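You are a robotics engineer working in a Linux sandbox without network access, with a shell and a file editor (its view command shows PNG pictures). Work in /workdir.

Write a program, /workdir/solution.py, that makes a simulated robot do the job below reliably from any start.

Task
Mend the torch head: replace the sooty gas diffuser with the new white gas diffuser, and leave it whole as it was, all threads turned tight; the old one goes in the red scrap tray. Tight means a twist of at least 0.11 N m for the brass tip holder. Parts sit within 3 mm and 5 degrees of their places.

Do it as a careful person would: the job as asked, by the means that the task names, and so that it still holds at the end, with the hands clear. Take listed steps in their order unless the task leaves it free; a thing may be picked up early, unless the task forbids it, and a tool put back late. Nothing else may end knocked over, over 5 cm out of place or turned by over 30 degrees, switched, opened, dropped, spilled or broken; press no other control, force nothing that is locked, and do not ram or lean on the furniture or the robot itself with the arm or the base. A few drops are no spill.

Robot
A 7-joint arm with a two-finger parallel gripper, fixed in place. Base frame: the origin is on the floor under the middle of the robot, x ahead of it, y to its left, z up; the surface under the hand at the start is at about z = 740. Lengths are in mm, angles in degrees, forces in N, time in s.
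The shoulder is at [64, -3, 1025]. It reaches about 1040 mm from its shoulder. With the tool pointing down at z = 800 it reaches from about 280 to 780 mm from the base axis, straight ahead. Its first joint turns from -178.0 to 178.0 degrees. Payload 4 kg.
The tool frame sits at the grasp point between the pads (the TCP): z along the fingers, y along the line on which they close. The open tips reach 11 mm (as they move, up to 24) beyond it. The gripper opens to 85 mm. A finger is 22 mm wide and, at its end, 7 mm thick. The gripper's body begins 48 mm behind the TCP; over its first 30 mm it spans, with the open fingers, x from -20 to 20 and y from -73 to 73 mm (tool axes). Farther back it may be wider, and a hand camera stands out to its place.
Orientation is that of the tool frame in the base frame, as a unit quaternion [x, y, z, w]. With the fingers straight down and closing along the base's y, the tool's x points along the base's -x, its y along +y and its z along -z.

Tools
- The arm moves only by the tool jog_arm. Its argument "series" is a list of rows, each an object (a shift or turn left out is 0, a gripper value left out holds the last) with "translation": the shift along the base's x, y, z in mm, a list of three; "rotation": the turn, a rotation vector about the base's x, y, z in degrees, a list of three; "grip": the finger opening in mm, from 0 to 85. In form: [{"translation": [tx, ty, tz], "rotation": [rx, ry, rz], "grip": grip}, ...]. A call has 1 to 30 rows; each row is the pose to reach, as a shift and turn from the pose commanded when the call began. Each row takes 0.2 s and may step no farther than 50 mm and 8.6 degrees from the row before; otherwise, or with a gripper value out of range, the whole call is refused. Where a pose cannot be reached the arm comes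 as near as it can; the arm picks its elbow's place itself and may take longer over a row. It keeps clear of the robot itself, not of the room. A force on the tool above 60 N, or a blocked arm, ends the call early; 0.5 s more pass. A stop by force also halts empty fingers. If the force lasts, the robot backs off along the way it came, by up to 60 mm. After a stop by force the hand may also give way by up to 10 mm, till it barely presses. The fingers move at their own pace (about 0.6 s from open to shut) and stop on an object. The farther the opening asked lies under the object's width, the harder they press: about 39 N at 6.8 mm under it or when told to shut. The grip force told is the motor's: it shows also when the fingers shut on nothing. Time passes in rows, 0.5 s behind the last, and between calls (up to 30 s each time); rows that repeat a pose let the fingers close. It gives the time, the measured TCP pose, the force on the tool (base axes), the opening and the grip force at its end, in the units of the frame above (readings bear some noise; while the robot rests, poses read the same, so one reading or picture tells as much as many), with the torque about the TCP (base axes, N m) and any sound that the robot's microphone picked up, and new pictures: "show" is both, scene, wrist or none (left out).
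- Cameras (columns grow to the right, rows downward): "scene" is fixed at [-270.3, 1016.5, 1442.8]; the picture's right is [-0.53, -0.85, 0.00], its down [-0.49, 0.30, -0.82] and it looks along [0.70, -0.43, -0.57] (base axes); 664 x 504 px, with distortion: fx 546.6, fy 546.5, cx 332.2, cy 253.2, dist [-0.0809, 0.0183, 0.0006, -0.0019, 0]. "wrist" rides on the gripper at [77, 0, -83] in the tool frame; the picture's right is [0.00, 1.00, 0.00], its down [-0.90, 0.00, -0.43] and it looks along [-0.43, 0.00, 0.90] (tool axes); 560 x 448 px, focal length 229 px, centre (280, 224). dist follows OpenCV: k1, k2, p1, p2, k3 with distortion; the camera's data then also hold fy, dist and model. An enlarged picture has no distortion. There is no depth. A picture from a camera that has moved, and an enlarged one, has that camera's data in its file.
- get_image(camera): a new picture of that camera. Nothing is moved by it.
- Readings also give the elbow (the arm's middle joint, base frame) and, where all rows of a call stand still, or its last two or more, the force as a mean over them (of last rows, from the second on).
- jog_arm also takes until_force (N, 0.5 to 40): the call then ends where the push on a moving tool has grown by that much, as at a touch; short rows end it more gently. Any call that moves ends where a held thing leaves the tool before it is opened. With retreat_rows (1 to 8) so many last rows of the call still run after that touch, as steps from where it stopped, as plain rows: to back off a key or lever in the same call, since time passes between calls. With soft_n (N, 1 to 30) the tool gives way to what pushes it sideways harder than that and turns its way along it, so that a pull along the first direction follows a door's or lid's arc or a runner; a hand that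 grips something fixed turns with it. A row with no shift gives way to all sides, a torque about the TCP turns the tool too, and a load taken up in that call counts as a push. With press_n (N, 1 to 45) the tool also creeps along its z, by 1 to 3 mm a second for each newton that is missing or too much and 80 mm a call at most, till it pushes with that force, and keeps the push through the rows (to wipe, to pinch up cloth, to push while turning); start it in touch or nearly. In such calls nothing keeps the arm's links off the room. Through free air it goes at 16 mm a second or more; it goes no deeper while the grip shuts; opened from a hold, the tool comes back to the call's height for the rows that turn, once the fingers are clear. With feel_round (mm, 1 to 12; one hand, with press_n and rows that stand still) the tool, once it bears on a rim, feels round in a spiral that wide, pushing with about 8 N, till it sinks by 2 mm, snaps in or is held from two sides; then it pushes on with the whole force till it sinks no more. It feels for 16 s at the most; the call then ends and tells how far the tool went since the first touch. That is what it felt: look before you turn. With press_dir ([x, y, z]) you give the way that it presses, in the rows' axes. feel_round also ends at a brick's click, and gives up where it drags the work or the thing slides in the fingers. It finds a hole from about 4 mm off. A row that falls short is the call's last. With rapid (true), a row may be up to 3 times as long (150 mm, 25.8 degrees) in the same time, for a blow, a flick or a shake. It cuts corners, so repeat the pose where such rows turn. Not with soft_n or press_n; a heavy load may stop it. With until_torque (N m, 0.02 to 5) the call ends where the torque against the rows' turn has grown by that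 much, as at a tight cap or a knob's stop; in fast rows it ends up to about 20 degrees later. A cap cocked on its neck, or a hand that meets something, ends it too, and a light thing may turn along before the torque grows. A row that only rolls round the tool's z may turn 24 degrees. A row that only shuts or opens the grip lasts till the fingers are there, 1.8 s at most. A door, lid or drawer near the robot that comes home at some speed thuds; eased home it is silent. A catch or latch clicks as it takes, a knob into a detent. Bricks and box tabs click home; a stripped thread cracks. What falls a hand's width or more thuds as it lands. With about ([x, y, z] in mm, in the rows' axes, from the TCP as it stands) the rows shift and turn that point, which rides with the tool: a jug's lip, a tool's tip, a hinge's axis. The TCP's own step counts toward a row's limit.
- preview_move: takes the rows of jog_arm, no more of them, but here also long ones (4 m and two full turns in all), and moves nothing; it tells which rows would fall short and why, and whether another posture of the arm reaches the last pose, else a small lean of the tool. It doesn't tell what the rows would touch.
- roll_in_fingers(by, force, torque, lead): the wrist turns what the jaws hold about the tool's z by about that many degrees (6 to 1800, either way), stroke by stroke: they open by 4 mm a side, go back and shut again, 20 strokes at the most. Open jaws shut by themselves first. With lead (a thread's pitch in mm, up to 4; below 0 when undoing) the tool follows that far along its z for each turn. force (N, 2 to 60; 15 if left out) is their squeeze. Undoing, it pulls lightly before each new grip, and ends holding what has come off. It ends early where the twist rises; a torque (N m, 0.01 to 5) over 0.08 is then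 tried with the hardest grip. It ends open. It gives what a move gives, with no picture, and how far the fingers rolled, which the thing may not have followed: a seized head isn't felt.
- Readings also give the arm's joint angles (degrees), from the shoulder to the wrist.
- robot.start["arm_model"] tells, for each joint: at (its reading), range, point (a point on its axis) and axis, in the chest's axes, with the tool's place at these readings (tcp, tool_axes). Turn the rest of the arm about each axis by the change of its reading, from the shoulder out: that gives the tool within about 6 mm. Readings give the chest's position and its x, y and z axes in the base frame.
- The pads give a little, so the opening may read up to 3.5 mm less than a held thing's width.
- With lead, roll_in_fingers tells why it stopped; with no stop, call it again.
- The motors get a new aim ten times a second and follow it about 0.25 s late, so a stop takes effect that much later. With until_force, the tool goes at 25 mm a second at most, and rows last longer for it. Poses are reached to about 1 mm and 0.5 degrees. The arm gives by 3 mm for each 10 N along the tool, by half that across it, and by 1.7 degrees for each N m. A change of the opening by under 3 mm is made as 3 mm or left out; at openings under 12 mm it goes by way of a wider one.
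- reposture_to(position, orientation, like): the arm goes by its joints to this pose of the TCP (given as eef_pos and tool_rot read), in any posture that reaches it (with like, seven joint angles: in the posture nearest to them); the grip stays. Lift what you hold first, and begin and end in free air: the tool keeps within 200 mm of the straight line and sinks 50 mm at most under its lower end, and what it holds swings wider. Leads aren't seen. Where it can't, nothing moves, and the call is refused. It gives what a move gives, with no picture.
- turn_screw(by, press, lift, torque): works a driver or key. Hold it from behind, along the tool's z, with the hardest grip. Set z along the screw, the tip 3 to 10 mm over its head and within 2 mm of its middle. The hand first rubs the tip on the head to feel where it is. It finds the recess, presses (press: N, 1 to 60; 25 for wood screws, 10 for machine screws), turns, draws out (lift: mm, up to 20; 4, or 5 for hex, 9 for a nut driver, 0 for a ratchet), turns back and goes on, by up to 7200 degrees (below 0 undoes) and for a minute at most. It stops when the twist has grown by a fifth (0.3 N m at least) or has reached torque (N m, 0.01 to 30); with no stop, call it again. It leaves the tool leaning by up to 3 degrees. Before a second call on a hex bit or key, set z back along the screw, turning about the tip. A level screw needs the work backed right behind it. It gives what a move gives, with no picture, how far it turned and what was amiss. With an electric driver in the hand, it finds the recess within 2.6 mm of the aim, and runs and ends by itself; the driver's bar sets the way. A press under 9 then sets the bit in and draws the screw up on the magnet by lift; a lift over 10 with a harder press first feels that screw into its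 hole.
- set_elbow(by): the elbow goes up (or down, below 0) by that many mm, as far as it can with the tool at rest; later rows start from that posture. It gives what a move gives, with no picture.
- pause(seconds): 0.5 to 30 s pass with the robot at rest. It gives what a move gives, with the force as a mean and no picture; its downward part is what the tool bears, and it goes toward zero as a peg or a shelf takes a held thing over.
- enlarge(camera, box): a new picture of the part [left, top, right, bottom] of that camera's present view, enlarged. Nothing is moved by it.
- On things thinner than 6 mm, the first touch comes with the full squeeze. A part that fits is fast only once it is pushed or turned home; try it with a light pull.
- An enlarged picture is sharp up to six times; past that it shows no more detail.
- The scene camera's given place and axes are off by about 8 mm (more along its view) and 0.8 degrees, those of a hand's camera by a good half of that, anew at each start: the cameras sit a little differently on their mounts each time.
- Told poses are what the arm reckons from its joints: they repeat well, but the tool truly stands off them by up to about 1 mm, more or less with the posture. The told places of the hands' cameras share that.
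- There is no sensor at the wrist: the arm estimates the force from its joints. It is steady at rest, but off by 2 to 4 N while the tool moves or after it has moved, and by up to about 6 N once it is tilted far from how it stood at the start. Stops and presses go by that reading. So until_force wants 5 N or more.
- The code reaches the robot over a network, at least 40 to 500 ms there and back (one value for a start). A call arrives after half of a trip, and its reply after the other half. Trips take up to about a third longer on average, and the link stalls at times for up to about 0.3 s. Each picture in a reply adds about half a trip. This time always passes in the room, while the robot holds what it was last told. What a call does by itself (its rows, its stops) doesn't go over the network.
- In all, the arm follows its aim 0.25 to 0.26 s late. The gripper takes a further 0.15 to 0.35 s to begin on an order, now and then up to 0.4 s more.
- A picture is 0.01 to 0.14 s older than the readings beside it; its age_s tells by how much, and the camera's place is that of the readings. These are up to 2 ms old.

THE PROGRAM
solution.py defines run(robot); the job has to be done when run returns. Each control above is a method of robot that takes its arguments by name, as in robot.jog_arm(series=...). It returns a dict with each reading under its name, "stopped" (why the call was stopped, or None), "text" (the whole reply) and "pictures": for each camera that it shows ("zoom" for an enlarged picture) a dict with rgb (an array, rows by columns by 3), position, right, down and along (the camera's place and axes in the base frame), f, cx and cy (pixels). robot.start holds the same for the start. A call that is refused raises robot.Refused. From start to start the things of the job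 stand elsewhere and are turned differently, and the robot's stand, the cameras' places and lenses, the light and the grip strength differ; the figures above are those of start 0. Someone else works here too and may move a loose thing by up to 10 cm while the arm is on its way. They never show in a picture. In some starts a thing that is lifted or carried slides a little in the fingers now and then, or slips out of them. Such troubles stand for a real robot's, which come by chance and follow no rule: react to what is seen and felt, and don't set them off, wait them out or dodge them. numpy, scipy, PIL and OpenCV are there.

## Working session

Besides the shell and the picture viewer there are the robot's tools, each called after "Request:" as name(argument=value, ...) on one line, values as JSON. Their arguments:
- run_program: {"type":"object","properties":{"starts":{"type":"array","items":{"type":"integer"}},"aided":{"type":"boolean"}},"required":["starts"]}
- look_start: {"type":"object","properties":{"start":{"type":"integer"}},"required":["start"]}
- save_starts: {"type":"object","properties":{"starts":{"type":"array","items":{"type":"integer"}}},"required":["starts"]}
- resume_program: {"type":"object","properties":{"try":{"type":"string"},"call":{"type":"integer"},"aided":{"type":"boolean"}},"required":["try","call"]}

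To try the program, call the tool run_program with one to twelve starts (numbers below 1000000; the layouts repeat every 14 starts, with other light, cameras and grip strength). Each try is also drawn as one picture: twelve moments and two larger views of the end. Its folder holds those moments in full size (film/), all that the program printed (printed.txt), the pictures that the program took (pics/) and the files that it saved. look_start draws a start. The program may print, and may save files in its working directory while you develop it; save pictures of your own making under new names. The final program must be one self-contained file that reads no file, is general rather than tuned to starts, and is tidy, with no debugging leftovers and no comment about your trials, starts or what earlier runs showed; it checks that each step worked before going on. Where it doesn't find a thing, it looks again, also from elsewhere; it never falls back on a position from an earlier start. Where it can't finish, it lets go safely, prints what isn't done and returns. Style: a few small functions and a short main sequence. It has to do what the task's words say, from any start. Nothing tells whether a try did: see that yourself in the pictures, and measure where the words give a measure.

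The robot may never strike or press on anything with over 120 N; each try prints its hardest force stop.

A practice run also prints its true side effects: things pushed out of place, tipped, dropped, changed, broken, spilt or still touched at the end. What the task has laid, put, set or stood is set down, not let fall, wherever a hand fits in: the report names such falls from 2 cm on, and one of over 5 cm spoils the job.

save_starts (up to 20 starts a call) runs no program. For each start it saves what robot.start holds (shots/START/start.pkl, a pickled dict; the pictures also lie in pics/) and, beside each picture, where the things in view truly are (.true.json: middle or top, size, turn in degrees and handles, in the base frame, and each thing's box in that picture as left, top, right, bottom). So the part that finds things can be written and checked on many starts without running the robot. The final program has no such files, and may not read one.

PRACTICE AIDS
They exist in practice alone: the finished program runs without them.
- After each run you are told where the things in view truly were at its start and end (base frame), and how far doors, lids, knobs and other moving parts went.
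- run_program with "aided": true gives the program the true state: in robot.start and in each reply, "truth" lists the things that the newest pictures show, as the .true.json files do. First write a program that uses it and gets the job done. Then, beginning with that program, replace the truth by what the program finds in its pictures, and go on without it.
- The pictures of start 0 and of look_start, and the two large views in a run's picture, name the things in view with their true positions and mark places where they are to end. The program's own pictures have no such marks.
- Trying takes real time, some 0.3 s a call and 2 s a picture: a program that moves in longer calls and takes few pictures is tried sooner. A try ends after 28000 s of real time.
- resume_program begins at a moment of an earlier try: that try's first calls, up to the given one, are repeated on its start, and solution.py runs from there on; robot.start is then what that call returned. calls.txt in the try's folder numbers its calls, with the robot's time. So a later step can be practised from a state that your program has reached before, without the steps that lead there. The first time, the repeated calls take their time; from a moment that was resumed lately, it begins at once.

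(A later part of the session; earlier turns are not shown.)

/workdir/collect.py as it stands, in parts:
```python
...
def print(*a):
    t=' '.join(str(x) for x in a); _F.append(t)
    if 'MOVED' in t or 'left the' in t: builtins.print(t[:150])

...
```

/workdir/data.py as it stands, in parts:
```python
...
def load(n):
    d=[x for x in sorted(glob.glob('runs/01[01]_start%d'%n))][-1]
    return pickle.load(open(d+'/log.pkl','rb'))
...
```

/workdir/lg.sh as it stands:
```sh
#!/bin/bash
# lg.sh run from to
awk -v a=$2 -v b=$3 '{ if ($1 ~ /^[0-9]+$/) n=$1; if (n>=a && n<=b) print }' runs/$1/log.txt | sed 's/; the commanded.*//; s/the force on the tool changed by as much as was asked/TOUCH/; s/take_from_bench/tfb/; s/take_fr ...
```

```bash
cd /workdir && ./lg.sh 024_start44 28 76 330; echo; ./lg.sh 024_start46 1 112 260
```

```text
 29 find_all/locate/search/zoom enlarge pic 17
     fit [0.69, 0.31, 0.31] white diffuser [628.5  77.5 751.9] ax [0. 0. 1.] err [ 0.5 -0.5  0.9] tilt 0
  LOCATE 29 white diffuser [628.5  77.5 751.9] ax [0. 0. 1.] err [ 0.5 -0.5  0.9] tilt 0
 30   41.4   37 find_all/survey/travel/move 7 [520.9, -121.3, 1041.2] yaw -15 lean 0 F [-1.1, 0.2, -1.1] w 85.0 J [2, 24, 27, 78, -12, 80, 10] 
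 32   44.5   40 inspect_torch/travel/move 12 [535.6, -125.1, 936.0] yaw 65 lean -0 F [-0.9, 0.1, 0.1] w 85.0 J [-9, 30, 9, 87, -5, 63, 84] 
 33 locate/inspect_torch/zoom enlarge pic 19
 34   47.6   42 inspect_torch/travel/move 12 [535.6, -125.0, 935.6] yaw -14 lean 0 F [-1.1, -1.0, -1.8] w 85.0 J [3, 32, 28, 88, -16, 65, 14] 
 35 locate/inspect_torch/zoom enlarge pic 20
     insp [0.74] nozzle [ 535.6 -124.9  851.3] ax [0. 0. 1.] err [0.6 0.1 1.3] tilt 0
  LOCATE 35 nozzle [ 535.6 -124.9  851.3] ax [0. 0. 1.] err [0.6 0.1 1.3] tilt 0
 36   49.5   45 tft/grip 1 [535.5, -125.0, 935.7] yaw -14 lean 0 F [-1.1, -1.0, -1.8] w 41.7 J [3, 32, 28, 88, -16, 65, 14] 
 37   50.4   45 tft/travel/move 2 [535.6, -125.0, 935.7] yaw -15 lean -0 F [-2.6, -1.0, -0.7] w 41.7 J [3, 32, 29, 87, -16, 65, 14] 
 38   53.9   47 tft/shift 2 [535.4, -124.9, 863.8] yaw -15 lean -0 F [-1.7, -1.0, -0.9] w 41.7 J [2, 37, 26, 93, -19, 54, 16] 
 39   55.1   48 tft/close_on/grip 1 [535.2, -125.0, 863.8] yaw -15 lean -0 F [-1.8, -1.2, -1.2] w 26.5 J [2, 37, 26, 93, -19, 54, 16] 
 40   56.6   49 tft/close_on/shift 5 [535.5, -124.8, 879.8] yaw -15 lean -0 F [-1.1, -0.1, -2.1] w 26.5 J [2, 36, 26, 92, -18, 57, 15] ['heard: pop']
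   spot [ 536. -265.  793.] 340
 41   58.3   51 park/travel/rise/shift 5 [535.8, -125.8, 966.1] yaw -15 lean -0 F [-0.7, -0.2, -1.1] w 26.5 J [4, 30, 30, 84, -15, 70, 13] 
 42   59.9   53 park/travel/move 5 [534.9, -263.9, 965.0] yaw -20 lean 0 F [-1.2, 0.2, -1.0] w 26.5 J [-13, 37, 30, 73, -18, 74, 22] 
 43   66.5   60 park/lower/shift 4 [535.4, -263.8, 812.9] yaw -20 lean 0 F [-0.2, 1.1, -2.5] w 26.5 J [-14, 47, 26, 85, -24, 54, 27] 
 44   68.8   63 park/lower/shift 23 [534.9, -264.2, 793.7] yaw -20 lean 0 F [-1.0, 1.0, 0.4] w 26.5 J [-15, 49, 26, 86, -24, 51, 28] ['stopped in row 9: TOUCH
 45   70.0   64 park/let_go/grip 1 [534.9, -264.1, 793.7] yaw -20 lean 0 F [-1.3, 1.1, 0.2] w 42.1 J [-15, 49, 26, 86, -24, 51, 28] 
 46   72.2   65 survey/travel/rise/shift 8 [535.5, -263.9, 934.5] yaw -20 lean 0 F [-1.4, 0.5, -1.3] w 42.1 J [-13, 38, 28, 76, -18, 70, 23] 
 47   73.5   66 search/survey/travel/move 4 [521.5, -257.0, 1040.6] yaw -29 lean -0 F [-0.7, -0.4, -1.2] w 42.1 J [-12, 33, 33, 66, -17, 86, 13] 
 49 locate/search/zoom enlarge pic 22
     fit [0.65, 0.23, 0.15] nozzle [ 535.2 -264.9  780.9] ax [0. 0. 1.] err [ 0.2 -0.9  0.9] tilt 0
  LOCATE 49 nozzle [ 535.2 -264.9  780.9] ax [0. 0. 1.] err [ 0.2 -0.9  0.9] tilt 0
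 50   78.3   71 inspect_torch/travel/move 14 [535.4, -124.7, 941.3] yaw 65 lean -0 F [-1.3, 0.7, -1.1] w 42.1 J [-10, 30, 8, 86, -4, 64, 84] 
 51 locate/inspect_torch/zoom enlarge pic 23
 52   81.3   73 inspect_torch/travel/move 12 [535.8, -125.4, 941.9] yaw -15 lean 0 F [0.1, -0.2, -1.0] w 42.1 J [3, 31, 28, 87, -16, 65, 14] 
 53 locate/inspect_torch/zoom enlarge pic 24
     insp [0.7] tip holder [ 535.5 -125.   866.7] ax [0. 0. 1.] err [0.5 0.  0.7] tilt 0
  LOCATE 53 tip holder [ 535.5 -125.   866.7] ax [0. 0. 1.] err [0.5 0.  0.7] tilt 0
 54   83.5   76 tft/grip 1 [535.8, -125.4, 942.0] yaw -15 lean 0 F [0.1, -0.2, -0.9] w 30.8 J [3, 31, 28, 87, -16, 65, 14] 
 55   84.5   77 tft/travel/move 2 [535.2, -124.6, 934.0] yaw -15 lean -0 F [-0.8, -0.1, 1.4] w 30.8 J [3, 32, 28, 88, -16, 64, 13] 
 56   87.5   79 tft/shift 2 [535.6, -125.2, 871.5] yaw -15 lean -0 F [0.7, 0.3, -2.1] w 30.8 J [2, 37, 27, 93, -19, 56, 16] 
 57  161.8  153 tft/<genexpr>/roll 0 [535.0, -124.9, 874.3] yaw -175 lean -0 F [-0.9, 0.2, -1.5] w 26.1 J [-43, 44, -48, 91, 36, 61, 170] ['fingers rolled: -920.0', 'strokes: 6']
 58  234.9  203 tft/<genexpr>/roll 0 [535.4, -124.5, 877.5] yaw 57 lean 0 F [-1.5, 0.8, -0.6] w 26.5 J [-30, 37, -25, 92, 18, 55, 56] ['fingers rolled: -574.0', 'strokes: 6', 'stopped: it turns too hard, or the strokes slip, at about 0.35 N m']
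 59  308.1  255 tft/<genexpr>/roll 0 [535.0, -125.8, 879.4] yaw 88 lean -0 F [-0.8, 1.4, 0.4] w 26.5 J [-32, 37, -27, 92, 20, 56, 87] ['fingers rolled: -539.0', 'strokes: 6', 'stopped: it turns too hard, or the strokes slip, at about 0.34 N m']
 60  338.2  277 tft/<genexpr>/roll 0 [534.9, -124.3, 880.3] yaw 91 lean -0 F [-2.6, 0.5, -0.5] w 26.5 J [-32, 37, -27, 91, 19, 56, 90] ['fingers rolled: -150.0', 'strokes: 4', 'stopped: it turns too hard, or the strokes slip, at about 0.34 N m']
  MISS torch 60 tip holder
 61  339.4  278 inspect_torch/travel/rise/shift 3 [534.9, -124.6, 933.7] yaw 91 lean -0 F [-0.4, 0.3, -0.9] w 26.5 J [-33, 33, -28, 87, 17, 64, 92] 
 62  340.9  279 inspect_torch/travel/move 5 [535.8, -124.6, 942.0] yaw 65 lean 0 F [-2.1, 1.1, -1.3] w 26.5 J [-29, 32, -22, 86, 12, 65, 70] 
 63 locate/inspect_torch/zoom enlarge pic 25
 64  344.0  282 inspect_torch/travel/move 12 [535.9, -125.4, 941.4] yaw -15 lean -0 F [-2.1, 0.2, -0.3] w 26.5 J [-16, 30, -2, 86, 1, 64, 0] 
 65 locate/inspect_torch/zoom enlarge pic 26
     insp [0.69] tip holder [ 535.7 -124.9  872.2] ax [0.01 0.   1.  ] err [0.7 0.1 1.2] tilt 0
  LOCATE 65 tip holder [ 535.7 -124.9  872.2] ax [0.01 0.   1.  ] err [0.7 0.1 1.2] tilt 0
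 66  346.2  286 tft/grip 1 [535.8, -125.5, 941.4] yaw -14 lean -0 F [-2.1, 0.3, -0.4] w 31.2 J [-16, 30, -2, 86, 1, 64, 0] 
 67  347.2  287 tft/travel/move 2 [534.4, -124.7, 939.5] yaw -15 lean -0 F [-2.6, -0.2, 0.4] w 31.2 J [-16, 30, -2, 87, 1, 64, -1] 
 68  350.2  289 tft/shift 2 [535.4, -124.9, 876.5] yaw -15 lean -0 F [-0.9, 0.4, -1.1] w 31.2 J [-16, 34, -1, 92, 1, 54, -1] 
 69  386.1  317 tft/<genexpr>/roll 0 [535.0, -125.1, 878.8] yaw 57 lean -0 F [-0.8, 0.1, -1.9] w 26.5 J [-27, 36, -20, 91, 15, 56, 59] ['fingers rolled: -233.0', 'strokes: 4', 'stopped: it turns too hard, or the strokes slip, at about 0.34 N m']
 70  459.7  389 tft/<genexpr>/roll 0 [534.9, -126.2, 879.7] yaw 88 lean -0 F [0.0, 1.0, -0.7] w 26.5 J [-31, 37, -25, 91, 18, 56, 88] ['fingers rolled: -539.0', 'strokes: 6', 'stopped: it turns too hard, or the strokes slip, at about 0.35 N m']
 71  488.0  410 tft/<genexpr>/roll 0 [535.2, -124.8, 879.7] yaw 34 lean -0 F [-1.0, 0.8, -1.8] w 26.5 J [-21, 35, -10, 91, 8, 54, 42] ['fingers rolled: -107.0', 'strokes: 4', 'stopped: it turns too hard, or the strokes slip, at about 0.34 N m']
 72  522.8  436 tft/<genexpr>/roll 0 [534.7, -125.4, 880.0] yaw 61 lean -0 F [-0.9, -0.3, -0.2] w 26.5 J [-27, 36, -20, 91, 14, 55, 63] ['fingers rolled: -167.0', 'strokes: 4', 'stopped: it turns too hard, or the strokes slip, at about 0.36 N m']
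  MISS torch 72 tip holder
 73  524.0  437 inspect_torch/travel/rise/shift 3 [534.3, -125.4, 939.5] yaw 61 lean -0 F [-0.5, -0.8, -2.2] w 26.5 J [-28, 32, -21, 86, 12, 64, 65] 
 74  525.0  438 inspect_torch/travel/move 2 [535.9, -125.4, 941.2] yaw 65 lean 0 F [-1.5, 1.4, -2.1] w 26.5 J [-28, 32, -22, 85, 13, 65, 69] 
 75 locate/inspect_torch/zoom enlarge pic 27
 76  528.0  440 inspect_torch/travel/move 12 [535.7, -124.4, 943.0] yaw -15 lean -0 F [-1.6, 0.9, -2.2] w 26.5 J [-16, 30, -2, 86, 1, 64, -1] 

  2    4.1    3 search/survey/travel/move 19 [469.8, 280.0, 1054.6] yaw 77 lean 0 F [0.2, -0.2, -0.5] w 85.1 J [175, -49, 92, 73, 50, 100, 6] ['out of reach, approached as far as the arm can: row 14 (row 14: joint 1 at its end (1 is at the shoulder); sho']
  3    4.9    3 search/survey/travel/move 6 [471.1, 281.1, 1055.0] yaw 77 lean 0 F [-0.5, 0.6, -1.7] w 85.1 J [176, -50, 91, 72, 51, 100, 5] ['out of reach, approached as far as the arm can: row 1 (row 1: joint 1 at its end (1 is at the shoulder); short']
  4    5.8    3 search/survey/travel/move 6 [471.3, 282.0, 1055.8] yaw 76 lean 1 F [1.2, -1.4, -1.9] w 85.1 J [175, -50, 91, 73, 51, 100, 4] ['out of reach, approached as far as the arm can: row 1 (row 1: joint 1 at its end (1 is at the shoulder); short']
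  5    6.6    4 search/survey/travel/move 6 [472.9, 282.1, 1055.7] yaw 75 lean 1 F [-1.3, 0.4, -2.8] w 85.1 J [175, -50, 91, 72, 51, 100, 4] ['out of reach, approached as far as the arm can: row 1 (row 1: joint 1 at its end (1 is at the shoulder); short']
  6    7.4    5 search/survey/travel/move 6 [473.6, 283.1, 1055.7] yaw 75 lean 1 F [-0.7, 1.1, -2.1] w 85.1 J [176, -50, 91, 72, 51, 100, 4] ['out of reach, approached as far as the arm can: row 1 (row 1: joint 1 at its end (1 is at the shoulder); short']
  8 find_all/find_torch/search/zoom enlarge pic 4
     fit [0.59] nozzle [499.5 395.4 856.7] ax [0. 0. 1.] err [-2.5 -0.6  6.7] tilt 0
  9    9.0    7 find_all/find_torch/move 6 [473.5, 284.0, 1055.7] yaw 74 lean 1 F [-0.6, -0.6, -3.1] w 85.1 J [175, -49, 91, 73, 51, 99, 3] ['out of reach, approached as far as the arm can: row 1 (row 1: joint 1 at its end (1 is at the shoulder); short']
 10    9.8    7 find_all/find_torch/move 6 [474.9, 284.4, 1055.1] yaw 74 lean 1 F [-0.8, -1.4, -1.0] w 85.1 J [175, -50, 91, 72, 51, 99, 3] ['out of reach, approached as far as the arm can: row 1 (row 1: joint 1 at its end (1 is at the shoulder); short']
 11   10.7    8 find_all/find_torch/move 6 [475.6, 286.3, 1054.5] yaw 73 lean 2 F [-2.1, -0.1, -0.1] w 85.1 J [175, -51, 89, 73, 52, 100, 1] ['out of reach, approached as far as the arm can: row 1 (row 1: joint 1 at its end (1 is at the shoulder); short']
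 12   11.5    8 find_all/find_torch/move 6 [476.8, 287.3, 1053.9] yaw 72 lean 2 F [-2.1, 0.1, -1.0] w 85.1 J [176, -51, 90, 72, 52, 100, 0] ['out of reach, approached as far as the arm can: row 1 (row 1: joint 1 at its end (1 is at the shoulder); short']
 13   12.3    9 find_all/find_torch/move 5 [477.6, 287.4, 1053.6] yaw 72 lean 2 F [-0.8, 0.2, -1.4] w 85.1 J [176, -51, 90, 72, 52, 100, 0] ['out of reach, approached as far as the arm can: row 1 (row 1: joint 1 at its end (1 is at the shoulder); short']
 14 find_all/find_torch/zoom enlarge pic 5
   mount 1 [ 0.01 -0.04  0.27 -0.    0.    0.  ] [499.7  396.21 819.61] 0.01
 15   13.7   11 find_all/find_torch/move 21 [478.8, 287.9, 1053.8] yaw 70 lean 2 F [-0.8, 2.5, -1.4] w 85.1 J [175, -50, 90, 73, 52, 99, -2] ['out of reach, approached as far as the arm can: row 1 (row 1: joint 1 at its end (1 is at the shoulder); short']
 16   14.7   12 find_all/find_torch/move 21 [479.3, 288.8, 1052.4] yaw 67 lean 2 F [-0.5, 0.9, -1.2] w 85.1 J [176, -51, 89, 73, 53, 100, -6] ['out of reach, approached as far as the arm can: row 1 (row 1: joint 1 at its end (1 is at the shoulder); short']
 17   15.5   12 find_all/find_torch/move 20 [480.4, 290.4, 1050.8] yaw 63 lean 2 F [1.1, 0.3, -1.2] w 85.1 J [175, -48, 95, 73, 49, 96, -7] ['out of reach, approached as far as the arm can: row 1 (row 1: joint 1 at its end (1 is at the shoulder); short']
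 18   16.4   13 find_all/find_torch/move 20 [481.6, 291.2, 1051.3] yaw 61 lean 3 F [-1.5, 0.6, -0.4] w 85.1 J [175, -48, 94, 73, 50, 96, -9] ['out of reach, approached as far as the arm can: row 1 (row 1: joint 1 at its end (1 is at the shoulder); short']
 19   17.2   14 find_all/find_torch/move 19 [482.8, 292.1, 1050.8] yaw 59 lean 3 F [-0.8, 1.2, -0.2] w 85.1 J [175, -48, 94, 72, 49, 96, -10] ['out of reach, approached as far as the arm can: row 1 (row 1: joint 1 at its end (1 is at the shoulder); short']
 20 find_all/find_torch/zoom enlarge pic 6
   mount 2 [ 0.4  -0.19  0.14 -0.01 -0.01 -0.01] [500.05 396.29 819.4 ] 0.03
 21   19.1   16 find_all/find_torch/move 16 [484.4, 311.2, 1036.1] yaw 41 lean 7 F [2.4, 0.3, -0.1] w 85.1 J [175, -48, 95, 78, 52, 89, -32] ['out of reach, approached as far as the arm can: row 3 (row 3: joint 1 at its end (1 is at the shoulder); short']
 22   19.9   17 find_all/find_torch/move 13 [484.6, 315.8, 1031.8] yaw 36 lean 8 F [-0.2, 2.7, -0.8] w 85.1 J [175, -51, 90, 79, 56, 90, -40] ['out of reach, approached as far as the arm can: row 1 (row 1: joint 1 at its end (1 is at the shoulder); short']
 23   20.8   17 find_all/find_torch/move 13 [485.6, 317.3, 1030.2] yaw 34 lean 9 F [-0.8, -1.0, -2.5] w 85.1 J [176, -50, 91, 79, 56, 90, -42] ['out of reach, approached as far as the arm can: row 1 (row 1: joint 1 at its end (1 is at the shoulder); short']
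 24   21.6   18 find_all/find_torch/move 12 [485.8, 318.1, 1029.3] yaw 33 lean 9 F [-1.0, 1.6, 1.3] w 85.1 J [175, -51, 90, 80, 57, 90, -44] ['out of reach, approached as far as the arm can: row 1 (row 1: joint 1 at its end (1 is at the shoulder); short']
 25   22.6   18 find_all/find_torch/move 12 [486.9, 320.4, 1025.9] yaw 29 lean 10 F [-2.3, 0.5, -0.2] w 85.1 J [175, -46, 97, 81, 53, 83, -46] ['out of reach, approached as far as the arm can: row 1 (row 1: joint 1 at its end (1 is at the shoulder); short']
 26 find_all/find_torch/zoom enlarge pic 7
   mount 3 [-0.63 -2.66  3.85 -0.29  0.19  0.1 ] [499.88 395.98 814.65] 0.37
 27   24.0   23 find_all/find_torch/move 8 [487.5, 321.4, 1026.5] yaw 28 lean 10 F [1.2, 0.2, -0.1] w 85.1 J [175, -48, 94, 81, 55, 85, -48] ['out of reach, approached as far as the arm can: row 1 (row 1: joint 1 at its end (1 is at the shoulder); short']
 28   24.8   23 find_all/find_torch/move 8 [487.4, 321.3, 1024.5] yaw 27 lean 10 F [0.8, 1.1, -0.4] w 85.1 J [175, -47, 96, 81, 54, 84, -48] ['out of reach, approached as far as the arm can: row 1 (row 1: joint 1 at its end (1 is at the shoulder); short']
 29   25.7   23 find_all/find_torch/move 8 [489.1, 321.2, 1023.5] yaw 26 lean 10 F [-2.9, -0.1, -2.0] w 85.1 J [175, -47, 96, 81, 54, 84, -49] ['out of reach, approached as far as the arm can: row 1 (row 1: joint 1 at its end (1 is at the shoulder); short']
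 30   26.5   24 find_all/find_torch/move 7 [488.8, 321.1, 1022.4] yaw 26 lean 10 F [0.2, 0.2, -1.6] w 85.1 J [175, -50, 92, 81, 58, 87, -52] ['out of reach, approached as far as the arm can: row 1 (row 1: joint 1 at its end (1 is at the shoulder); short']
 31   27.4   25 find_all/find_torch/move 7 [488.8, 321.3, 1022.3] yaw 26 lean 10 F [0.2, 0.3, -1.5] w 85.1 J [175, -50, 92, 81, 58, 87, -52] ['out of reach, approached as far as the arm can: row 1 (row 1: joint 1 at its end (1 is at the shoulder); short']
 32 find_all/find_torch/zoom enlarge pic 8
   mount 4 [-0.77 -2.91  3.81 -0.36  0.24  0.09] [499.84 395.93 814.47] 0.23
 33   28.8   27 find_all/find_torch/move 5 [488.9, 322.6, 1021.8] yaw 26 lean 10 F [1.4, 0.0, -0.9] w 85.1 J [176, -51, 91, 81, 58, 88, -52] ['out of reach, approached as far as the arm can: row 1 (row 1: joint 1 at its end (1 is at the shoulder); short']
 34   29.6   28 find_all/find_torch/move 5 [488.2, 322.7, 1021.4] yaw 26 lean 10 F [-1.8, 1.1, 0.2] w 85.1 J [176, -51, 91, 81, 58, 88, -52] ['out of reach, approached as far as the arm can: row 1 (row 1: joint 1 at its end (1 is at the shoulder); short']
 35   30.5   28 find_all/find_torch/move 5 [488.2, 322.7, 1021.3] yaw 26 lean 10 F [-1.7, 1.1, 0.2] w 85.1 J [176, -51, 91, 81, 58, 88, -52] ['out of reach, approached as far as the arm can: row 1 (row 1: joint 1 at its end (1 is at the shoulder); short']
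< truncated lines 99-110 >
... 82, 55] ['out of reach, approached as far as the arm can: row 13 (row 13: joint 1 at its end (1 is at the shoulder); sho']
 46   42.0   38 find_all/find_torch/move 3 [515.9, 367.2, 952.0] yaw 119 lean 23 F [-1.7, 1.7, -3.2] w 85.1 J [175, -67, 92, 68, 49, 83, 54] ['out of reach, approached as far as the arm can: row 1 (row 1: joint 1 at its end (1 is at the shoulder); short']
 47   43.0   39 find_all/find_torch/move 3 [515.6, 367.3, 951.1] yaw 119 lean 23 F [0.2, 1.3, -1.4] w 85.1 J [176, -66, 93, 68, 48, 83, 55] ['out of reach, approached as far as the arm can: row 1 (row 1: joint 1 at its end (1 is at the shoulder); short']
 48   43.9   39 find_all/find_torch/move 3 [515.8, 367.5, 950.6] yaw 121 lean 23 F [0.5, 0.5, -1.8] w 85.1 J [176, -67, 93, 68, 48, 83, 57] ['out of reach, approached as far as the arm can: row 1 (row 1: joint 1 at its end (1 is at the shoulder); short']
 49   44.7   39 find_all/find_torch/move 3 [516.0, 367.5, 950.5] yaw 121 lean 23 F [0.6, 0.5, -1.8] w 85.1 J [176, -67, 93, 68, 48, 83, 57] ['out of reach, approached as far as the arm can: row 1 (row 1: joint 1 at its end (1 is at the shoulder); short']
 50 find_all/find_torch/zoom enlarge pic 11
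   mount 7 [ 2.11 -3.14  8.87  0.1  -0.33  0.17] [500.91 395.83 809.98] 0.39
 51   46.2   41 find_all/find_torch/move 8 [516.0, 367.5, 950.5] yaw 121 lean 23 F [0.6, 0.6, -1.8] w 85.1 J [176, -67, 93, 68, 48, 83, 57] ['out of reach, approached as far as the arm can: row 1 (row 1: joint 1 at its end (1 is at the shoulder); short']
 52   47.1   42 find_all/find_torch/move 8 [516.0, 367.5, 950.5] yaw 121 lean 23 F [0.4, 0.6, -1.8] w 85.1 J [176, -67, 93, 68, 48, 83, 57] ['out of reach, approached as far as the arm can: row 1 (row 1: joint 1 at its end (1 is at the shoulder); short']
 53   47.9   43 find_all/find_torch/move 8 [516.0, 367.5, 950.5] yaw 121 lean 23 F [0.6, 0.5, -1.9] w 85.1 J [176, -67, 93, 68, 48, 83, 57] ['out of reach, approached as far as the arm can: row 1 (row 1: joint 1 at its end (1 is at the shoulder); short']
 54   48.8   44 find_all/find_torch/move 8 [516.0, 367.5, 950.5] yaw 121 lean 23 F [0.5, 0.6, -1.8] w 85.1 J [176, -67, 93, 68, 48, 83, 57] ['out of reach, approached as far as the arm can: row 1 (row 1: joint 1 at its end (1 is at the shoulder); short']
 55   49.8   44 find_all/find_torch/move 8 [516.0, 367.5, 950.5] yaw 121 lean 23 F [0.5, 0.5, -1.9] w 85.1 J [176, -67, 93, 68, 48, 83, 57] ['out of reach, approached as far as the arm can: row 1 (row 1: joint 1 at its end (1 is at the shoulder); short']
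 56 find_all/find_torch/zoom enlarge pic 12
   mount 8 [ 2.1  -3.12  8.85  0.11 -0.34  0.17] [500.91 395.83 810.01] 0.35
 58   54.5   49 find_tray/survey/travel/move 15 [598.5, 185.1, 1040.4] yaw 19 lean 14 F [-0.5, 0.7, -2.3] w 85.1 J [162, -39, 113, 77, 42, 74, -28] 
   tray (array([734.56121826, 163.97555542, 744.00873871]), 135.2477684020996)
 61   57.4   53 search/survey/travel/move 10 [497.3, 309.6, 1039.9] yaw 35 lean 8 F [-0.5, -0.6, -1.0] w 85.1 J [175, -51, 90, 76, 57, 92, -38] ['out of reach, approached as far as the arm can: row 5 (row 5: joint 1 at its end (1 is at the shoulder); short']
 62   58.2   53 search/survey/travel/move 6 [497.4, 309.5, 1040.1] yaw 35 lean 8 F [-0.6, -0.6, -1.1] w 85.1 J [175, -51, 90, 76, 57, 92, -38] ['out of reach, approached as far as the arm can: row 1 (row 1: joint 1 at its end (1 is at the shoulder); short']
 63   59.1   54 search/survey/travel/move 6 [496.4, 310.0, 1040.1] yaw 35 lean 8 F [-0.3, -0.5, -1.6] w 85.1 J [175, -51, 90, 76, 57, 92, -38] ['out of reach, approached as far as the arm can: row 1 (row 1: joint 1 at its end (1 is at the shoulder); short']
 64   59.9   54 search/survey/travel/move 6 [496.3, 311.4, 1040.3] yaw 35 lean 8 F [-0.9, -1.2, -0.9] w 85.1 J [176, -51, 90, 76, 57, 92, -38] ['out of reach, approached as far as the arm can: row 1 (row 1: joint 1 at its end (1 is at the shoulder); short']
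 65   60.8   55 search/survey/travel/move 6 [496.2, 311.4, 1040.3] yaw 35 lean 8 F [-0.9, -1.1, -0.9] w 85.1 J [176, -51, 90, 76, 57, 92, -38] ['out of reach, approached as far as the arm can: row 1 (row 1: joint 1 at its end (1 is at the shoulder); short']
 67 find_all/locate/search/zoom enlarge pic 17
     fit [0.66, 0.31, 0.32] white diffuser [405.9 470.2 751. ] ax [0. 0. 1.] err [-1.1  0.2  0. ] tilt 0
  LOCATE 67 white diffuser [405.9 470.2 751. ] ax [0. 0. 1.] err [-1.1  0.2  0. ] tilt 0
 68   63.1   58 find_all/survey/travel/move 3 [496.2, 311.4, 1040.3] yaw 35 lean 8 F [-0.8, -1.1, -1.0] w 85.1 J [176, -51, 90, 76, 57, 92, -38] ['out of reach, approached as far as the arm can: row 1 (row 1: joint 1 at its end (1 is at the shoulder); short']
 69   64.0   59 find_all/survey/travel/move 3 [496.2, 311.4, 1040.3] yaw 35 lean 8 F [-0.9, -1.1, -1.0] w 85.1 J [176, -51, 90, 76, 57, 92, -38] ['out of reach, approached as far as the arm can: row 1 (row 1: joint 1 at its end (1 is at the shoulder); short']
 70   64.8   59 find_all/survey/travel/move 3 [496.2, 311.4, 1040.3] yaw 35 lean 8 F [-0.8, -1.2, -1.0] w 85.1 J [176, -51, 90, 76, 57, 92, -38] ['out of reach, approached as far as the arm can: row 1 (row 1: joint 1 at its end (1 is at the shoulder); short']
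 71   65.6   59 find_all/survey/travel/move 3 [496.2, 311.4, 1040.3] yaw 35 lean 8 F [-0.9, -1.1, -1.1] w 85.1 J [176, -51, 90, 76, 57, 92, -38] ['out of reach, approached as far as the arm can: row 1 (row 1: joint 1 at its end (1 is at the shoulder); short']
 72   66.5   60 find_all/survey/travel/move 3 [496.2, 311.4, 1040.3] yaw 35 lean 8 F [-0.8, -1.1, -1.0] w 85.1 J [176, -51, 90, 76, 57, 92, -38] ['out of reach, approached as far as the arm can: row 1 (row 1: joint 1 at its end (1 is at the shoulder); short']
 74   67.6   61 inspect_torch/travel/move 13 [497.0, 313.2, 1039.4] yaw 37 lean 8 F [0.1, -0.7, -0.5] w 85.1 J [175, -51, 90, 76, 57, 92, -37] ['out of reach, approached as far as the arm can: row 1 (row 1: joint 1 at its end (1 is at the shoulder); short']
 75   68.4   62 inspect_torch/travel/move 12 [497.7, 313.8, 1038.1] yaw 39 lean 8 F [-1.7, -0.1, -1.2] w 85.1 J [175, -52, 90, 76, 57, 92, -35] ['out of reach, approached as far as the arm can: row 1 (row 1: joint 1 at its end (1 is at the shoulder); short']
 76   69.3   62 inspect_torch/travel/move 12 [498.4, 315.5, 1033.7] yaw 42 lean 8 F [-0.3, -0.8, 0.1] w 85.1 J [175, -53, 88, 76, 58, 93, -33] ['out of reach, approached as far as the arm can: row 1 (row 1: joint 1 at its end (1 is at the shoulder); short']
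 77   70.1   62 inspect_torch/travel/move 12 [497.9, 318.0, 1029.0] yaw 46 lean 8 F [-0.3, -0.4, 1.6] w 85.1 J [175, -51, 92, 76, 55, 89, -28] ['out of reach, approached as far as the arm can: row 1 (row 1: joint 1 at its end (1 is at the shoulder); short']
 78   71.0   63 inspect_torch/travel/move 11 [499.2, 318.3, 1028.4] yaw 47 lean 8 F [-1.4, 0.5, -0.3] w 85.1 J [175, -50, 94, 76, 53, 88, -25] ['out of reach, approached as far as the arm can: row 1 (row 1: joint 1 at its end (1 is at the shoulder); short']
 79 locate/inspect_torch/zoom enlarge pic 19
 80   72.1   64 inspect_torch/travel/move 5 [499.6, 319.2, 1027.2] yaw 47 lean 8 F [-0.9, -1.3, 1.6] w 85.1 J [175, -50, 95, 76, 53, 88, -25] ['out of reach, approached as far as the arm can: row 1 (row 1: joint 1 at its end (1 is at the shoulder); short']
 81   73.0   65 inspect_torch/travel/move 4 [500.6, 318.4, 1027.5] yaw 47 lean 8 F [-0.8, -0.8, -0.2] w 85.1 J [175, -50, 95, 76, 53, 88, -25] ['out of reach, approached as far as the arm can: row 1 (row 1: joint 1 at its end (1 is at the shoulder); short']
 82   73.8   65 inspect_torch/travel/move 5 [501.0, 319.5, 1026.2] yaw 46 lean 8 F [-1.0, 0.7, -1.0] w 85.1 J [176, -50, 95, 76, 53, 88, -25] ['out of reach, approached as far as the arm can: row 1 (row 1: joint 1 at its end (1 is at the shoulder); short']
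 83   74.7   65 inspect_torch/travel/move 4 [501.0, 319.3, 1025.2] yaw 46 lean 8 F [-1.7, 0.5, -1.2] w 85.1 J [176, -50, 95, 76, 53, 88, -26] ['out of reach, approached as far as the arm can: row 1 (row 1: joint 1 at its end (1 is at the shoulder); short']
 84   75.5   66 inspect_torch/travel/move 4 [502.2, 319.6, 1025.1] yaw 46 lean 8 F [-0.1, 1.7, 1.1] w 85.1 J [175, -50, 95, 76, 53, 87, -26] ['out of reach, approached as far as the arm can: row 1 (row 1: joint 1 at its end (1 is at the shoulder); short']
 85 locate/inspect_torch/zoom enlarge pic 20
     insp [0.71] nozzle [501.  395.9 850.2] ax [0. 0. 1.] err [-1.  -0.1  0.2] tilt 0
  LOCATE 85 nozzle [501.  395.9 850.2] ax [0. 0. 1.] err [-1.  -0.1  0.2] tilt 0
 86   78.2   68 tft/grip 1 [502.3, 319.6, 1025.1] yaw 46 lean 9 F [0.0, 1.7, 1.0] w 41.4 J [175, -50, 95, 76, 53, 87, -26] 
 87   79.1   69 tft/travel/move 4 [502.9, 320.5, 1024.3] yaw 46 lean 8 F [-1.0, -0.1, -0.3] w 41.4 J [175, -50, 95, 76, 53, 87, -26] ['out of reach, approached as far as the arm can: row 1 (row 1: joint 1 at its end (1 is at the shoulder); short']
 88   80.0   70 tft/travel/move 4 [502.8, 320.4, 1024.4] yaw 46 lean 9 F [-0.9, -0.1, -0.4] w 41.4 J [175, -50, 95, 76, 53, 87, -26] ['out of reach, approached as far as the arm can: row 1 (row 1: joint 1 at its end (1 is at the shoulder); short']
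 89   80.8   70 tft/travel/move 4 [504.1, 320.8, 1023.2] yaw 45 lean 8 F [-1.3, 0.4, -0.7] w 41.4 J [176, -50, 95, 76, 53, 87, -26] ['out of reach, approached as far as the arm can: row 1 (row 1: joint 1 at its end (1 is at the shoulder); short']
 90   81.7   70 tft/travel/move 4 [504.1, 320.9, 1022.3] yaw 45 lean 8 F [-1.2, -2.0, -0.5] w 41.4 J [175, -51, 95, 76, 53, 87, -26] ['out of reach, approached as far as the arm can: row 1 (row 1: joint 1 at its end (1 is at the shoulder); short']
 91   82.5   71 tft/travel/move 4 [504.7, 321.8, 1022.1] yaw 45 lean 8 F [-0.6, 0.8, -1.2] w 41.4 J [176, -51, 95, 76, 53, 87, -26] ['out of reach, approached as far as the arm can: row 1 (row 1: joint 1 at its end (1 is at the shoulder); short']
  MISS torch 91 nozzle
 92   83.4   71 inspect_torch/travel/move 12 [506.1, 322.2, 1020.8] yaw 46 lean 9 F [-1.3, 1.3, 1.3] w 41.4 J [175, -51, 95, 76, 54, 86, -26] ['out of reach, approached as far as the arm can: row 1 (row 1: joint 1 at its end (1 is at the shoulder); short']
 93   84.2   72 inspect_torch/travel/move 11 [506.7, 322.8, 1019.4] yaw 47 lean 9 F [0.3, 2.0, 0.2] w 41.4 J [175, -51, 95, 76, 54, 86, -25] ['out of reach, approached as far as the arm can: row 1 (row 1: joint 1 at its end (1 is at the shoulder); short']
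 94   85.1   72 inspect_torch/travel/move 11 [506.7, 322.8, 1019.6] yaw 48 lean 9 F [1.0, 0.5, -1.6] w 41.4 J [175, -51, 95, 76, 54, 86, -24] ['out of reach, approached as far as the arm can: row 1 (row 1: joint 1 at its end (1 is at the shoulder); short']
 95   85.9   73 inspect_torch/travel/move 11 [507.2, 323.5, 1018.4] yaw 48 lean 9 F [-1.2, 0.9, -2.1] w 41.4 J [175, -52, 95, 76, 54, 86, -23] ['out of reach, approached as far as the arm can: row 1 (row 1: joint 1 at its end (1 is at the shoulder); short']
 96   86.8   73 inspect_torch/travel/move 11 [507.9, 322.9, 1017.3] yaw 49 lean 9 F [-1.2, 0.4, 0.9] w 41.4 J [175, -52, 94, 76, 54, 87, -22] ['out of reach, approached as far as the arm can: row 1 (row 1: joint 1 at its end (1 is at the shoulder); short']
 97 locate/inspect_torch/zoom enlarge pic 21
 98   87.8   74 inspect_torch/travel/move 4 [507.5, 324.3, 1015.3] yaw 49 lean 9 F [-0.8, 1.0, 0.7] w 41.4 J [175, -53, 93, 76, 56, 88, -24] ['out of reach, approached as far as the arm can: row 1 (row 1: joint 1 at its end (1 is at the shoulder); short']
 99   88.7   75 inspect_torch/travel/move 4 [507.6, 324.4, 1015.5] yaw 49 lean 9 F [-1.0, 1.0, 0.4] w 41.4 J [175, -53, 93, 76, 56, 88, -24] ['out of reach, approached as far as the arm can: row 1 (row 1: joint 1 at its end (1 is at the shoulder); short']
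100   89.5   76 inspect_torch/travel/move 4 [507.6, 324.4, 1015.5] yaw 49 lean 9 F [-1.0, 1.1, 0.5] w 41.4 J [175, -53, 93, 76, 56, 88, -24] ['out of reach, approached as far as the arm can: row 1 (row 1: joint 1 at its end (1 is at the shoulder); short']
101   90.4   76 inspect_torch/travel/move 4 [507.6, 324.4, 1015.5] yaw 49 lean 9 F [-1.0, 0.9, 0.4] w 41.4 J [175, -53, 93, 76, 56, 88, -24] ['out of reach, approached as far as the arm can: row 1 (row 1: joint 1 at its end (1 is at the shoulder); short']
102   91.2   77 inspect_torch/travel/move 4 [507.6, 324.4, 1015.5] yaw 49 lean 9 F [-1.1, 0.9, 0.5] w 41.4 J [175, -53, 93, 76, 56, 88, -24] ['out of reach, approached as far as the arm can: row 1 (row 1: joint 1 at its end (1 is at the shoulder); short']
103 locate/inspect_torch/zoom enlarge pic 22
     insp [0.73] nozzle [501.  395.8 850. ] ax [ 0. -0.  1.] err [-1.  -0.2  0. ] tilt 0
  LOCATE 103 nozzle [501.  395.8 850. ] ax [ 0. -0.  1.] err [-1.  -0.2  0. ] tilt 0
104   92.9   78 tft/grip 1 [507.6, 324.4, 1015.5] yaw 49 lean 9 F [-1.0, 1.0, 0.5] w 41.4 J [175, -53, 93, 76, 56, 88, -24] 
105   93.7   79 tft/travel/move 4 [507.6, 324.4, 1015.5] yaw 49 lean 9 F [-0.9, 1.0, 0.5] w 41.4 J [175, -53, 93, 76, 56, 88, -24] ['out of reach, approached as far as the arm can: row 1 (row 1: joint 1 at its end (1 is at the shoulder); short']
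106   94.6   80 tft/travel/move 4 [507.6, 324.4, 1015.5] yaw 49 lean 9 F [-1.0, 0.9, 0.5] w 41.4 J [175, -53, 93, 76, 56, 88, -24] ['out of reach, approached as far as the arm can: row 1 (row 1: joint 1 at its end (1 is at the shoulder); short']
107   95.4   80 tft/travel/move 4 [507.6, 324.4, 1015.5] yaw 49 lean 9 F [-1.0, 1.0, 0.5] w 41.4 J [175, -53, 93, 76, 56, 88, -24] ['out of reach, approached as far as the arm can: row 1 (row 1: joint 1 at its end (1 is at the shoulder); short']
108   96.3   81 tft/travel/move 4 [507.6, 324.4, 1015.5] yaw 49 lean 9 F [-1.0, 1.0, 0.5] w 41.4 J [175, -53, 93, 76, 56, 88, -24] ['out of reach, approached as far as the arm can: row 1 (row 1: joint 1 at its end (1 is at the shoulder); short']
109   97.1   81 tft/travel/move 4 [507.6, 324.4, 1015.5] yaw 49 lean 9 F [-1.0, 1.0, 0.5] w 41.4 J [175, -53, 93, 76, 56, 88, -24] ['out of reach, approached as far as the arm can: row 1 (row 1: joint 1 at its end (1 is at the shoulder); short']
  MISS torch 109 nozzle
110   98.0   81 inspect_torch/travel/move 11 [507.9, 324.6, 1015.0] yaw 50 lean 9 F [-1.0, 1.7, 0.5] w 41.4 J [175, -52, 95, 76, 54, 86, -22] ['out of reach, approached as far as the arm can: row 1 (row 1: joint 1 at its end (1 is at the shoulder); short']
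111   98.8   82 inspect_torch/travel/move 11 [508.2, 324.7, 1014.2] yaw 51 lean 9 F [1.1, -0.1, -1.4] w 41.4 J [175, -52, 95, 76, 54, 86, -21] ['out of reach, approached as far as the arm can: row 1 (row 1: joint 1 at its end (1 is at the shoulder); short']
112   99.7   83 inspect_torch/travel/move 11 [509.0, 325.4, 1012.7] yaw 51 lean 9 F [-1.7, 1.3, -0.3] w 41.4 J [175, -52, 95, 76, 54, 86, -20] ['out of reach, approached as far as the arm can: row 1 (row 1: joint 1 at its end (1 is at the shoulder); short']
```

```bash
cd /workdir && for r in runs/024_* runs/023_*; do echo $r; grep -h 'tft/<genexpr>/roll' $r/log.txt | head -5 | sed 's/tft.<genexpr>.roll 0//; s/take_from_torch.<genexpr>.roll 0//' | cut -c1-250; grep -h 'take_from_torch/<genexpr>/roll' $r/log.txt | head -4 | sed 's/take_from_torch.<genexpr>.roll 0//; s/F \[[^]]*\]//; s/fingers rolled//' | cut -c1-200; done
```

```text
runs/024_start28
 56  176.3  156  [431.5, 467.4, 875.1] yaw -119 lean -0  w 27.2 J [30, 57, -52, 66, 44, 75, 164] [': -910.0', 'strokes: 6']
 57  242.3  203  [431.1, 466.9, 882.4] yaw -119 lean -1  w 16.8 J [30, 56, -50, 66, 41, 74, 165] [': -720.0', 'strokes: 5', 'stopped: it has come off its thread and is still held']
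runs/024_start31
 72  204.7  179  [585.8, 25.5, 876.5] yaw -157 lean -1  w 26.4 J [-24, 48, -50, 84, 39, 66, 170] [': -920.0', 'strokes: 6']
 73  255.3  208  [585.0, 25.2, 883.8] yaw -158 lean -1  w 17.7 J [-25, 48, -51, 83, 38, 67, 171] [': -540.0', 'strokes: 4', 'stopped: it has come off its thread and is still held']
runs/024_start37
 56  171.8  159  [431.6, 467.0, 875.4] yaw -129 lean -1  w 27.3 J [32, 54, -43, 66, 35, 72, 158] [': -900.0', 'strokes: 6']
 57  238.2  205  [431.5, 465.8, 882.9] yaw -129 lean -1  w 16.7 J [30, 54, -47, 66, 38, 73, 156] [': -720.0', 'strokes: 5', 'stopped: it has come off its thread and is still held']
runs/024_start40
 57  168.6  148  [535.5, 25.8, 873.8] yaw -147 lean -0  w 26.4 J [-33, 50, -63, 94, 47, 67, 171] [': -930.0', 'strokes: 6']
 58  218.2  185  [535.0, 24.5, 881.2] yaw -147 lean -0  w 17.2 J [-33, 50, -65, 93, 48, 68, 170] [': -540.0', 'strokes: 4', 'stopped: it has come off its thread and is still held']
runs/024_start41
 56  185.3  163  [431.4, 465.2, 874.5] yaw -129 lean -0  w 26.0 J [32, 54, -42, 66, 34, 72, 158] [': -900.0', 'strokes: 6']
 57  251.8  212  [431.5, 466.4, 882.2] yaw -129 lean 0  w 16.7 J [31, 55, -46, 65, 37, 75, 157] [': -720.0', 'strokes: 5', 'stopped: it has come off its thread and is still held']
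runs/024_start42
 53  157.2  151  [431.5, 466.7, 874.3] yaw -129 lean -1  w 27.4 J [33, 54, -42, 66, 35, 71, 158] [': -900.0', 'strokes: 6']
 54  222.5  203  [431.2, 466.5, 881.5] yaw -129 lean -1  w 16.7 J [31, 54, -46, 66, 38, 73, 156] [': -720.0', 'strokes: 5', 'stopped: it has come off its thread and is still held']
runs/024_start43
 56  181.3  172  [431.5, 467.4, 877.1] yaw -129 lean -1  w 27.3 J [32, 54, -43, 66, 35, 72, 158] [': -900.0', 'strokes: 6']
 57  247.3  219  [432.2, 467.8, 886.2] yaw -129 lean -0  w 16.7 J [31, 54, -47, 65, 38, 74, 157] [': -720.0', 'strokes: 5', 'stopped: it has come off its thread and is still held']
 69  282.0  245  [431.5, 467.3, 883.1] yaw -129 lean 0  w 17.7 J [31, 56, -48, 65, 39, 75, 156] [': -180.0', 'strokes: 2', 'stopped: it has come off its thread and is still held']
runs/024_start44
 57  161.8  153  [535.0, -124.9, 874.3] yaw -175 lean -0  w 26.1 J [-43, 44, -48, 91, 36, 61, 170] [': -920.0', 'strokes: 6']
 58  234.9  203  [535.4, -124.5, 877.5] yaw 57 lean 0  w 26.5 J [-30, 37, -25, 92, 18, 55, 56] [': -574.0', 'strokes: 6', 'stopped: it turns too hard, or the strokes slip, at about 0.35 N m']
 59  308.1  255  [535.0, -125.8, 879.4] yaw 88 lean -0  w 26.5 J [-32, 37, -27, 92, 20, 56, 87] [': -539.0', 'strokes: 6', 'stopped: it turns too hard, or the strokes slip, at about 0.34 N m']
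 60  338.2  277  [534.9, -124.3, 880.3] yaw 91 lean -0  w 26.5 J [-32, 37, -27, 91, 19, 56, 90] [': -150.0', 'strokes: 4', 'stopped: it turns too hard, or the strokes slip, at about 0.34 N m']
runs/024_start45
 57  167.6  147  [584.5, 24.7, 875.1] yaw -157 lean 0  w 26.3 J [-26, 50, -54, 83, 43, 68, 168] [': -920.0', 'strokes: 6']
 58  217.5  187  [585.0, 24.5, 882.3] yaw -157 lean -0  w 17.6 J [-25, 49, -52, 83, 40, 68, 170] [': -540.0', 'strokes: 4', 'stopped: it has come off its thread and is still held']
runs/024_start46
runs/024_start47
 59  177.8  162  [467.1, 502.1, 874.7] yaw -140 lean -1  w 27.2 J [38, 59, -38, 51, 33, 78, 154] ['stops so far: 1', ': -890.0', 'strokes: 6']
 60  244.0  219  [466.9, 502.0, 882.8] yaw -130 lean -1  w 16.8 J [37, 59, -41, 50, 34, 79, 163] ['stops so far: 1', ': -730.0', 'strokes: 5', 'stopped: it has come off its thread and is still held']
runs/024_start48
 64  183.3  173  [431.7, 466.5, 875.1] yaw -129 lean 1  w 27.4 J [33, 54, -42, 64, 35, 74, 159] [': -900.0', 'strokes: 6']
 65  249.4  222  [432.1, 465.7, 882.6] yaw -129 lean 0  w 16.6 J [32, 55, -46, 65, 37, 75, 157] [': -720.0', 'strokes: 5', 'stopped: it has come off its thread and is still held']
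runs/023_start28
 58  173.8  152  [431.4, 467.0, 874.8] yaw -119 lean -1  w 27.2 J [29, 57, -53, 66, 44, 75, 163] [': -910.0', 'strokes: 6']
 59  239.6  194  [431.1, 466.5, 882.3] yaw -119 lean -0  w 16.8 J [30, 56, -50, 65, 41, 75, 165] [': -720.0', 'strokes: 5', 'stopped: it has come off its thread and is still held']
runs/023_start29
 58  163.5  154  [431.0, 466.8, 875.5] yaw -129 lean 0  w 25.8 J [34, 54, -41, 65, 34, 72, 159] [': -900.0', 'strokes: 6']
 59  229.1  202  [431.0, 466.8, 883.3] yaw -129 lean -0  w 16.7 J [32, 54, -46, 65, 37, 74, 157] [': -720.0', 'strokes: 5', 'stopped: it has come off its thread and is still held']
runs/023_start30
 60  164.3  156  [534.7, -125.1, 876.0] yaw -166 lean 0  w 25.8 J [-47, 49, -59, 91, 45, 67, 172] [': -930.0', 'strokes: 6']
 61  214.1  192  [534.9, -124.7, 883.1] yaw -166 lean -0  w 16.7 J [-48, 49, -60, 90, 45, 68, 172] [': -540.0', 'strokes: 4', 'stopped: it has come off its thread and is still held']
runs/023_start31
 59  181.6  147  [584.9, 25.3, 876.6] yaw -158 lean -1  w 26.4 J [-25, 48, -50, 84, 38, 66, 171] [': -920.0', 'strokes: 6']
 60  231.7  177  [584.0, 25.2, 884.1] yaw -158 lean -0  w 17.7 J [-24, 48, -50, 83, 38, 67, 170] [': -540.0', 'strokes: 4', 'stopped: it has come off its thread and is still held']
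runs/023_start32
 59  162.2  138  [502.1, 396.1, 875.1] yaw -139 lean -1  w 26.2 J [24, 53, -40, 67, 34, 71, 158] [': -900.0', 'strokes: 6']
 60  228.0  177  [501.5, 395.4, 882.8] yaw -139 lean -1  w 17.6 J [22, 54, -45, 67, 37, 73, 156] [': -720.0', 'strokes: 5', 'stopped: it has come off its thread and is still held']
runs/023_start33
 49  146.1  128  [466.8, 501.9, 875.8] yaw -130 lean -0  w 27.3 J [38, 60, -40, 50, 35, 79, 163] [': -900.0', 'strokes: 6']
 50  211.4  178  [467.0, 501.9, 883.2] yaw -130 lean -1  w 16.7 J [37, 59, -40, 50, 34, 79, 163] [': -720.0', 'strokes: 5', 'stopped: it has come off its thread and is still held']
runs/023_start34
 52  166.6  145  [431.1, 467.0, 876.6] yaw -128 lean -0  w 26.0 J [33, 54, -42, 65, 35, 73, 158] [': -900.0', 'strokes: 6']
 53  232.6  194  [430.9, 466.9, 884.5] yaw -128 lean -0  w 16.8 J [31, 54, -46, 65, 38, 74, 157] [': -720.0', 'strokes: 5', 'stopped: it has come off its thread and is still held']
runs/023_start35
 52  161.6  144  [396.5, 502.2, 875.0] yaw -124 lean -1  w 26.0 J [37, 55, -44, 64, 37, 73, 158] [': -900.0', 'strokes: 6']
 53  227.0  193  [396.5, 502.3, 882.2] yaw -124 lean -0  w 16.8 J [36, 56, -47, 63, 38, 75, 158] [': -720.0', 'strokes: 5', 'stopped: it has come off its thread and is still held']
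runs/023_start36
 53  167.2  142  [584.9, -126.3, 876.1] yaw -174 lean -0  w 26.0 J [-39, 50, -50, 80, 38, 68, 172] [': -920.0', 'strokes: 6']
 54  217.4  176  [584.8, -126.9, 883.3] yaw -174 lean 0  w 16.8 J [-39, 49, -49, 79, 38, 69, 172] [': -540.0', 'strokes: 4', 'stopped: it has come off its thread and is still held']
runs/023_start37
runs/023_start38
 60  170.5  158  [584.9, -75.2, 875.0] yaw -168 lean 0  w 25.9 J [-34, 49, -50, 82, 40, 67, 170] [': -920.0', 'strokes: 6']
 61  220.6  193  [584.5, -75.5, 882.4] yaw -169 lean -0  w 17.3 J [-34, 48, -49, 82, 38, 67, 171] [': -540.0', 'strokes: 4', 'stopped: it has come off its thread and is still held']
runs/023_start39
 53  166.7  148  [533.7, -75.3, 876.8] yaw -159 lean -0  w 26.0 J [-44, 49, -62, 93, 46, 67, 172] [': -930.0', 'strokes: 6']
 54  216.7  184  [535.0, -75.4, 884.3] yaw -159 lean -0  w 16.8 J [-44, 49, -63, 92, 46, 68, 172] [': -540.0', 'strokes: 4', 'stopped: it has come off its thread and is still held']
```

```bash
cd /workdir && python3 -c "
import pickle,glob,numpy as np
for s in sorted(int(d.split('/')[1]) for d in glob.glob('shots/*')):
    st=pickle.load(open(f'shots/{s}/start.pkl','rb')); print(s,np.round(st['eef_pos']),np.round(st['joint angles']))
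print(st['arm_model'])
"; head -5 runs/024_start46/calls.txt | cut -c1-300
```

```text
0 [ 252.  280. 1122.] [ 53.   4.  -3.  89.   0.  88. 124.]
1 [ 486.   76. 1066.] [-31.  32. -71.  81.  30.  88. 142.]
2 [ 459.  -27. 1086.] [-53.  35. -87.  84.  35.  93. 149.]
3 [ 453.  -79. 1115.] [  14.   13.   34.   81.   -7.   88. -161.]
4 [ 457.  -49. 1110.] [  47.   32.   95.   83.  -33.   98. -137.]
5 [ 258.  380. 1082.] [ 60.  16.  -2.  81.   1.  83. 117.]
6 [ 499.  124. 1102.] [-16.  28. -55.  71.  23.  92. 145.]
7 [ 455.   64. 1079.] [-33.  22. -61.  85.  19.  84. 152.]
8 [ 458.  -44. 1106.] [-55.  36. -90.  80.  36.  97. 150.]
9 [ 359.  288. 1160.] [ 43.  14.  -1.  69.   0.  97. 136.]
10 [ 465. -282. 1073.] [ -19.   26.   28.   70.  -12.   87. -136.]
11 [ 425.   22. 1069.] [123. -38.  79.  95.  37.  92. 135.]
12 [ 434.  151. 1123.] [-10.  17. -44.  77.  12.  90. 147.]
13 [  36.  374. 1103.] [92.  8. -2. 87.  0. 85. 86.]
{'at': [91.91, 8.54, -1.86, 86.74, 0.28, 84.71, 86.22], 'range': [[-175.0, 175.0], [-126.0, 126.0], [-175.0, 175.0], [2.0, 145.0], [-175.0, 175.0], [-117.0, 117.0], [-175.0, 175.0]], 'point': [[60.0, 0.0, -128.4], [65.4, 0.2, 0.0], [70.7, 31.6, 208.0], [63.3, 62.5, 416.1], [43.3, 269.1, 397.0], [36.1, 374.4, 387.2], [36.0, 374.4, 219.7]], 'axis': [[0.0, 0.0, 1.0], [-0.9994, -0.0334, 0.0], [0.005, -0.1485, -0.9889], [-0.9978, -0.0655, 0.0048], [0.0656, -0.9936, 0.0921], [-0.9978, -0.0659, -0.0001], [-0.0001, -0.0002, 1.0]], 'slides': [False, False, False, False, False, False, False], 'tcp': [36.0, 374.4, 77.7], 'tool_axes': [[-1.0, 0.0, -0.0001], [0.0, 1.0, 0.0002], [0.0001, 0.0002, -1.0]]}
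1 0.1 s get_image
2 4.1 s jog_arm
3 4.9 s jog_arm
4 5.8 s jog_arm
5 6.6 s jog_arm
```

```bash
cd /workdir && cat > solution.py <<'EOF'
import numpy as np
SKIP = ('tool_rot', 'elbow', 'chest', 'joint', 'truth','clock')
def show(tag, r):
    t=[x for x in r.get('truth') or [] if 'holder' in x['name']]
    print(tag, ' | '.join(l[:120] for l in r['text'].split('\n') if l and not l.startswith(SKIP)), [(x.get('centre'), x.get('turn'), x.get('tilt')) for x in t])
def run(robot):
    show('start', robot.start)
    show('pic', robot.enlarge(camera='wrist', box=[180,100,380,260]))
    show('grip', robot.jog_arm(series=[{'grip':0.0}]))
    show('pull', robot.jog_arm(series=[{'translation':[0,0,1.0*i]} for i in range(1,11)], until_force=10, show='wrist'))
    show('rest', robot.pause(seconds=1))
EOF
```

```text
(no output)
```

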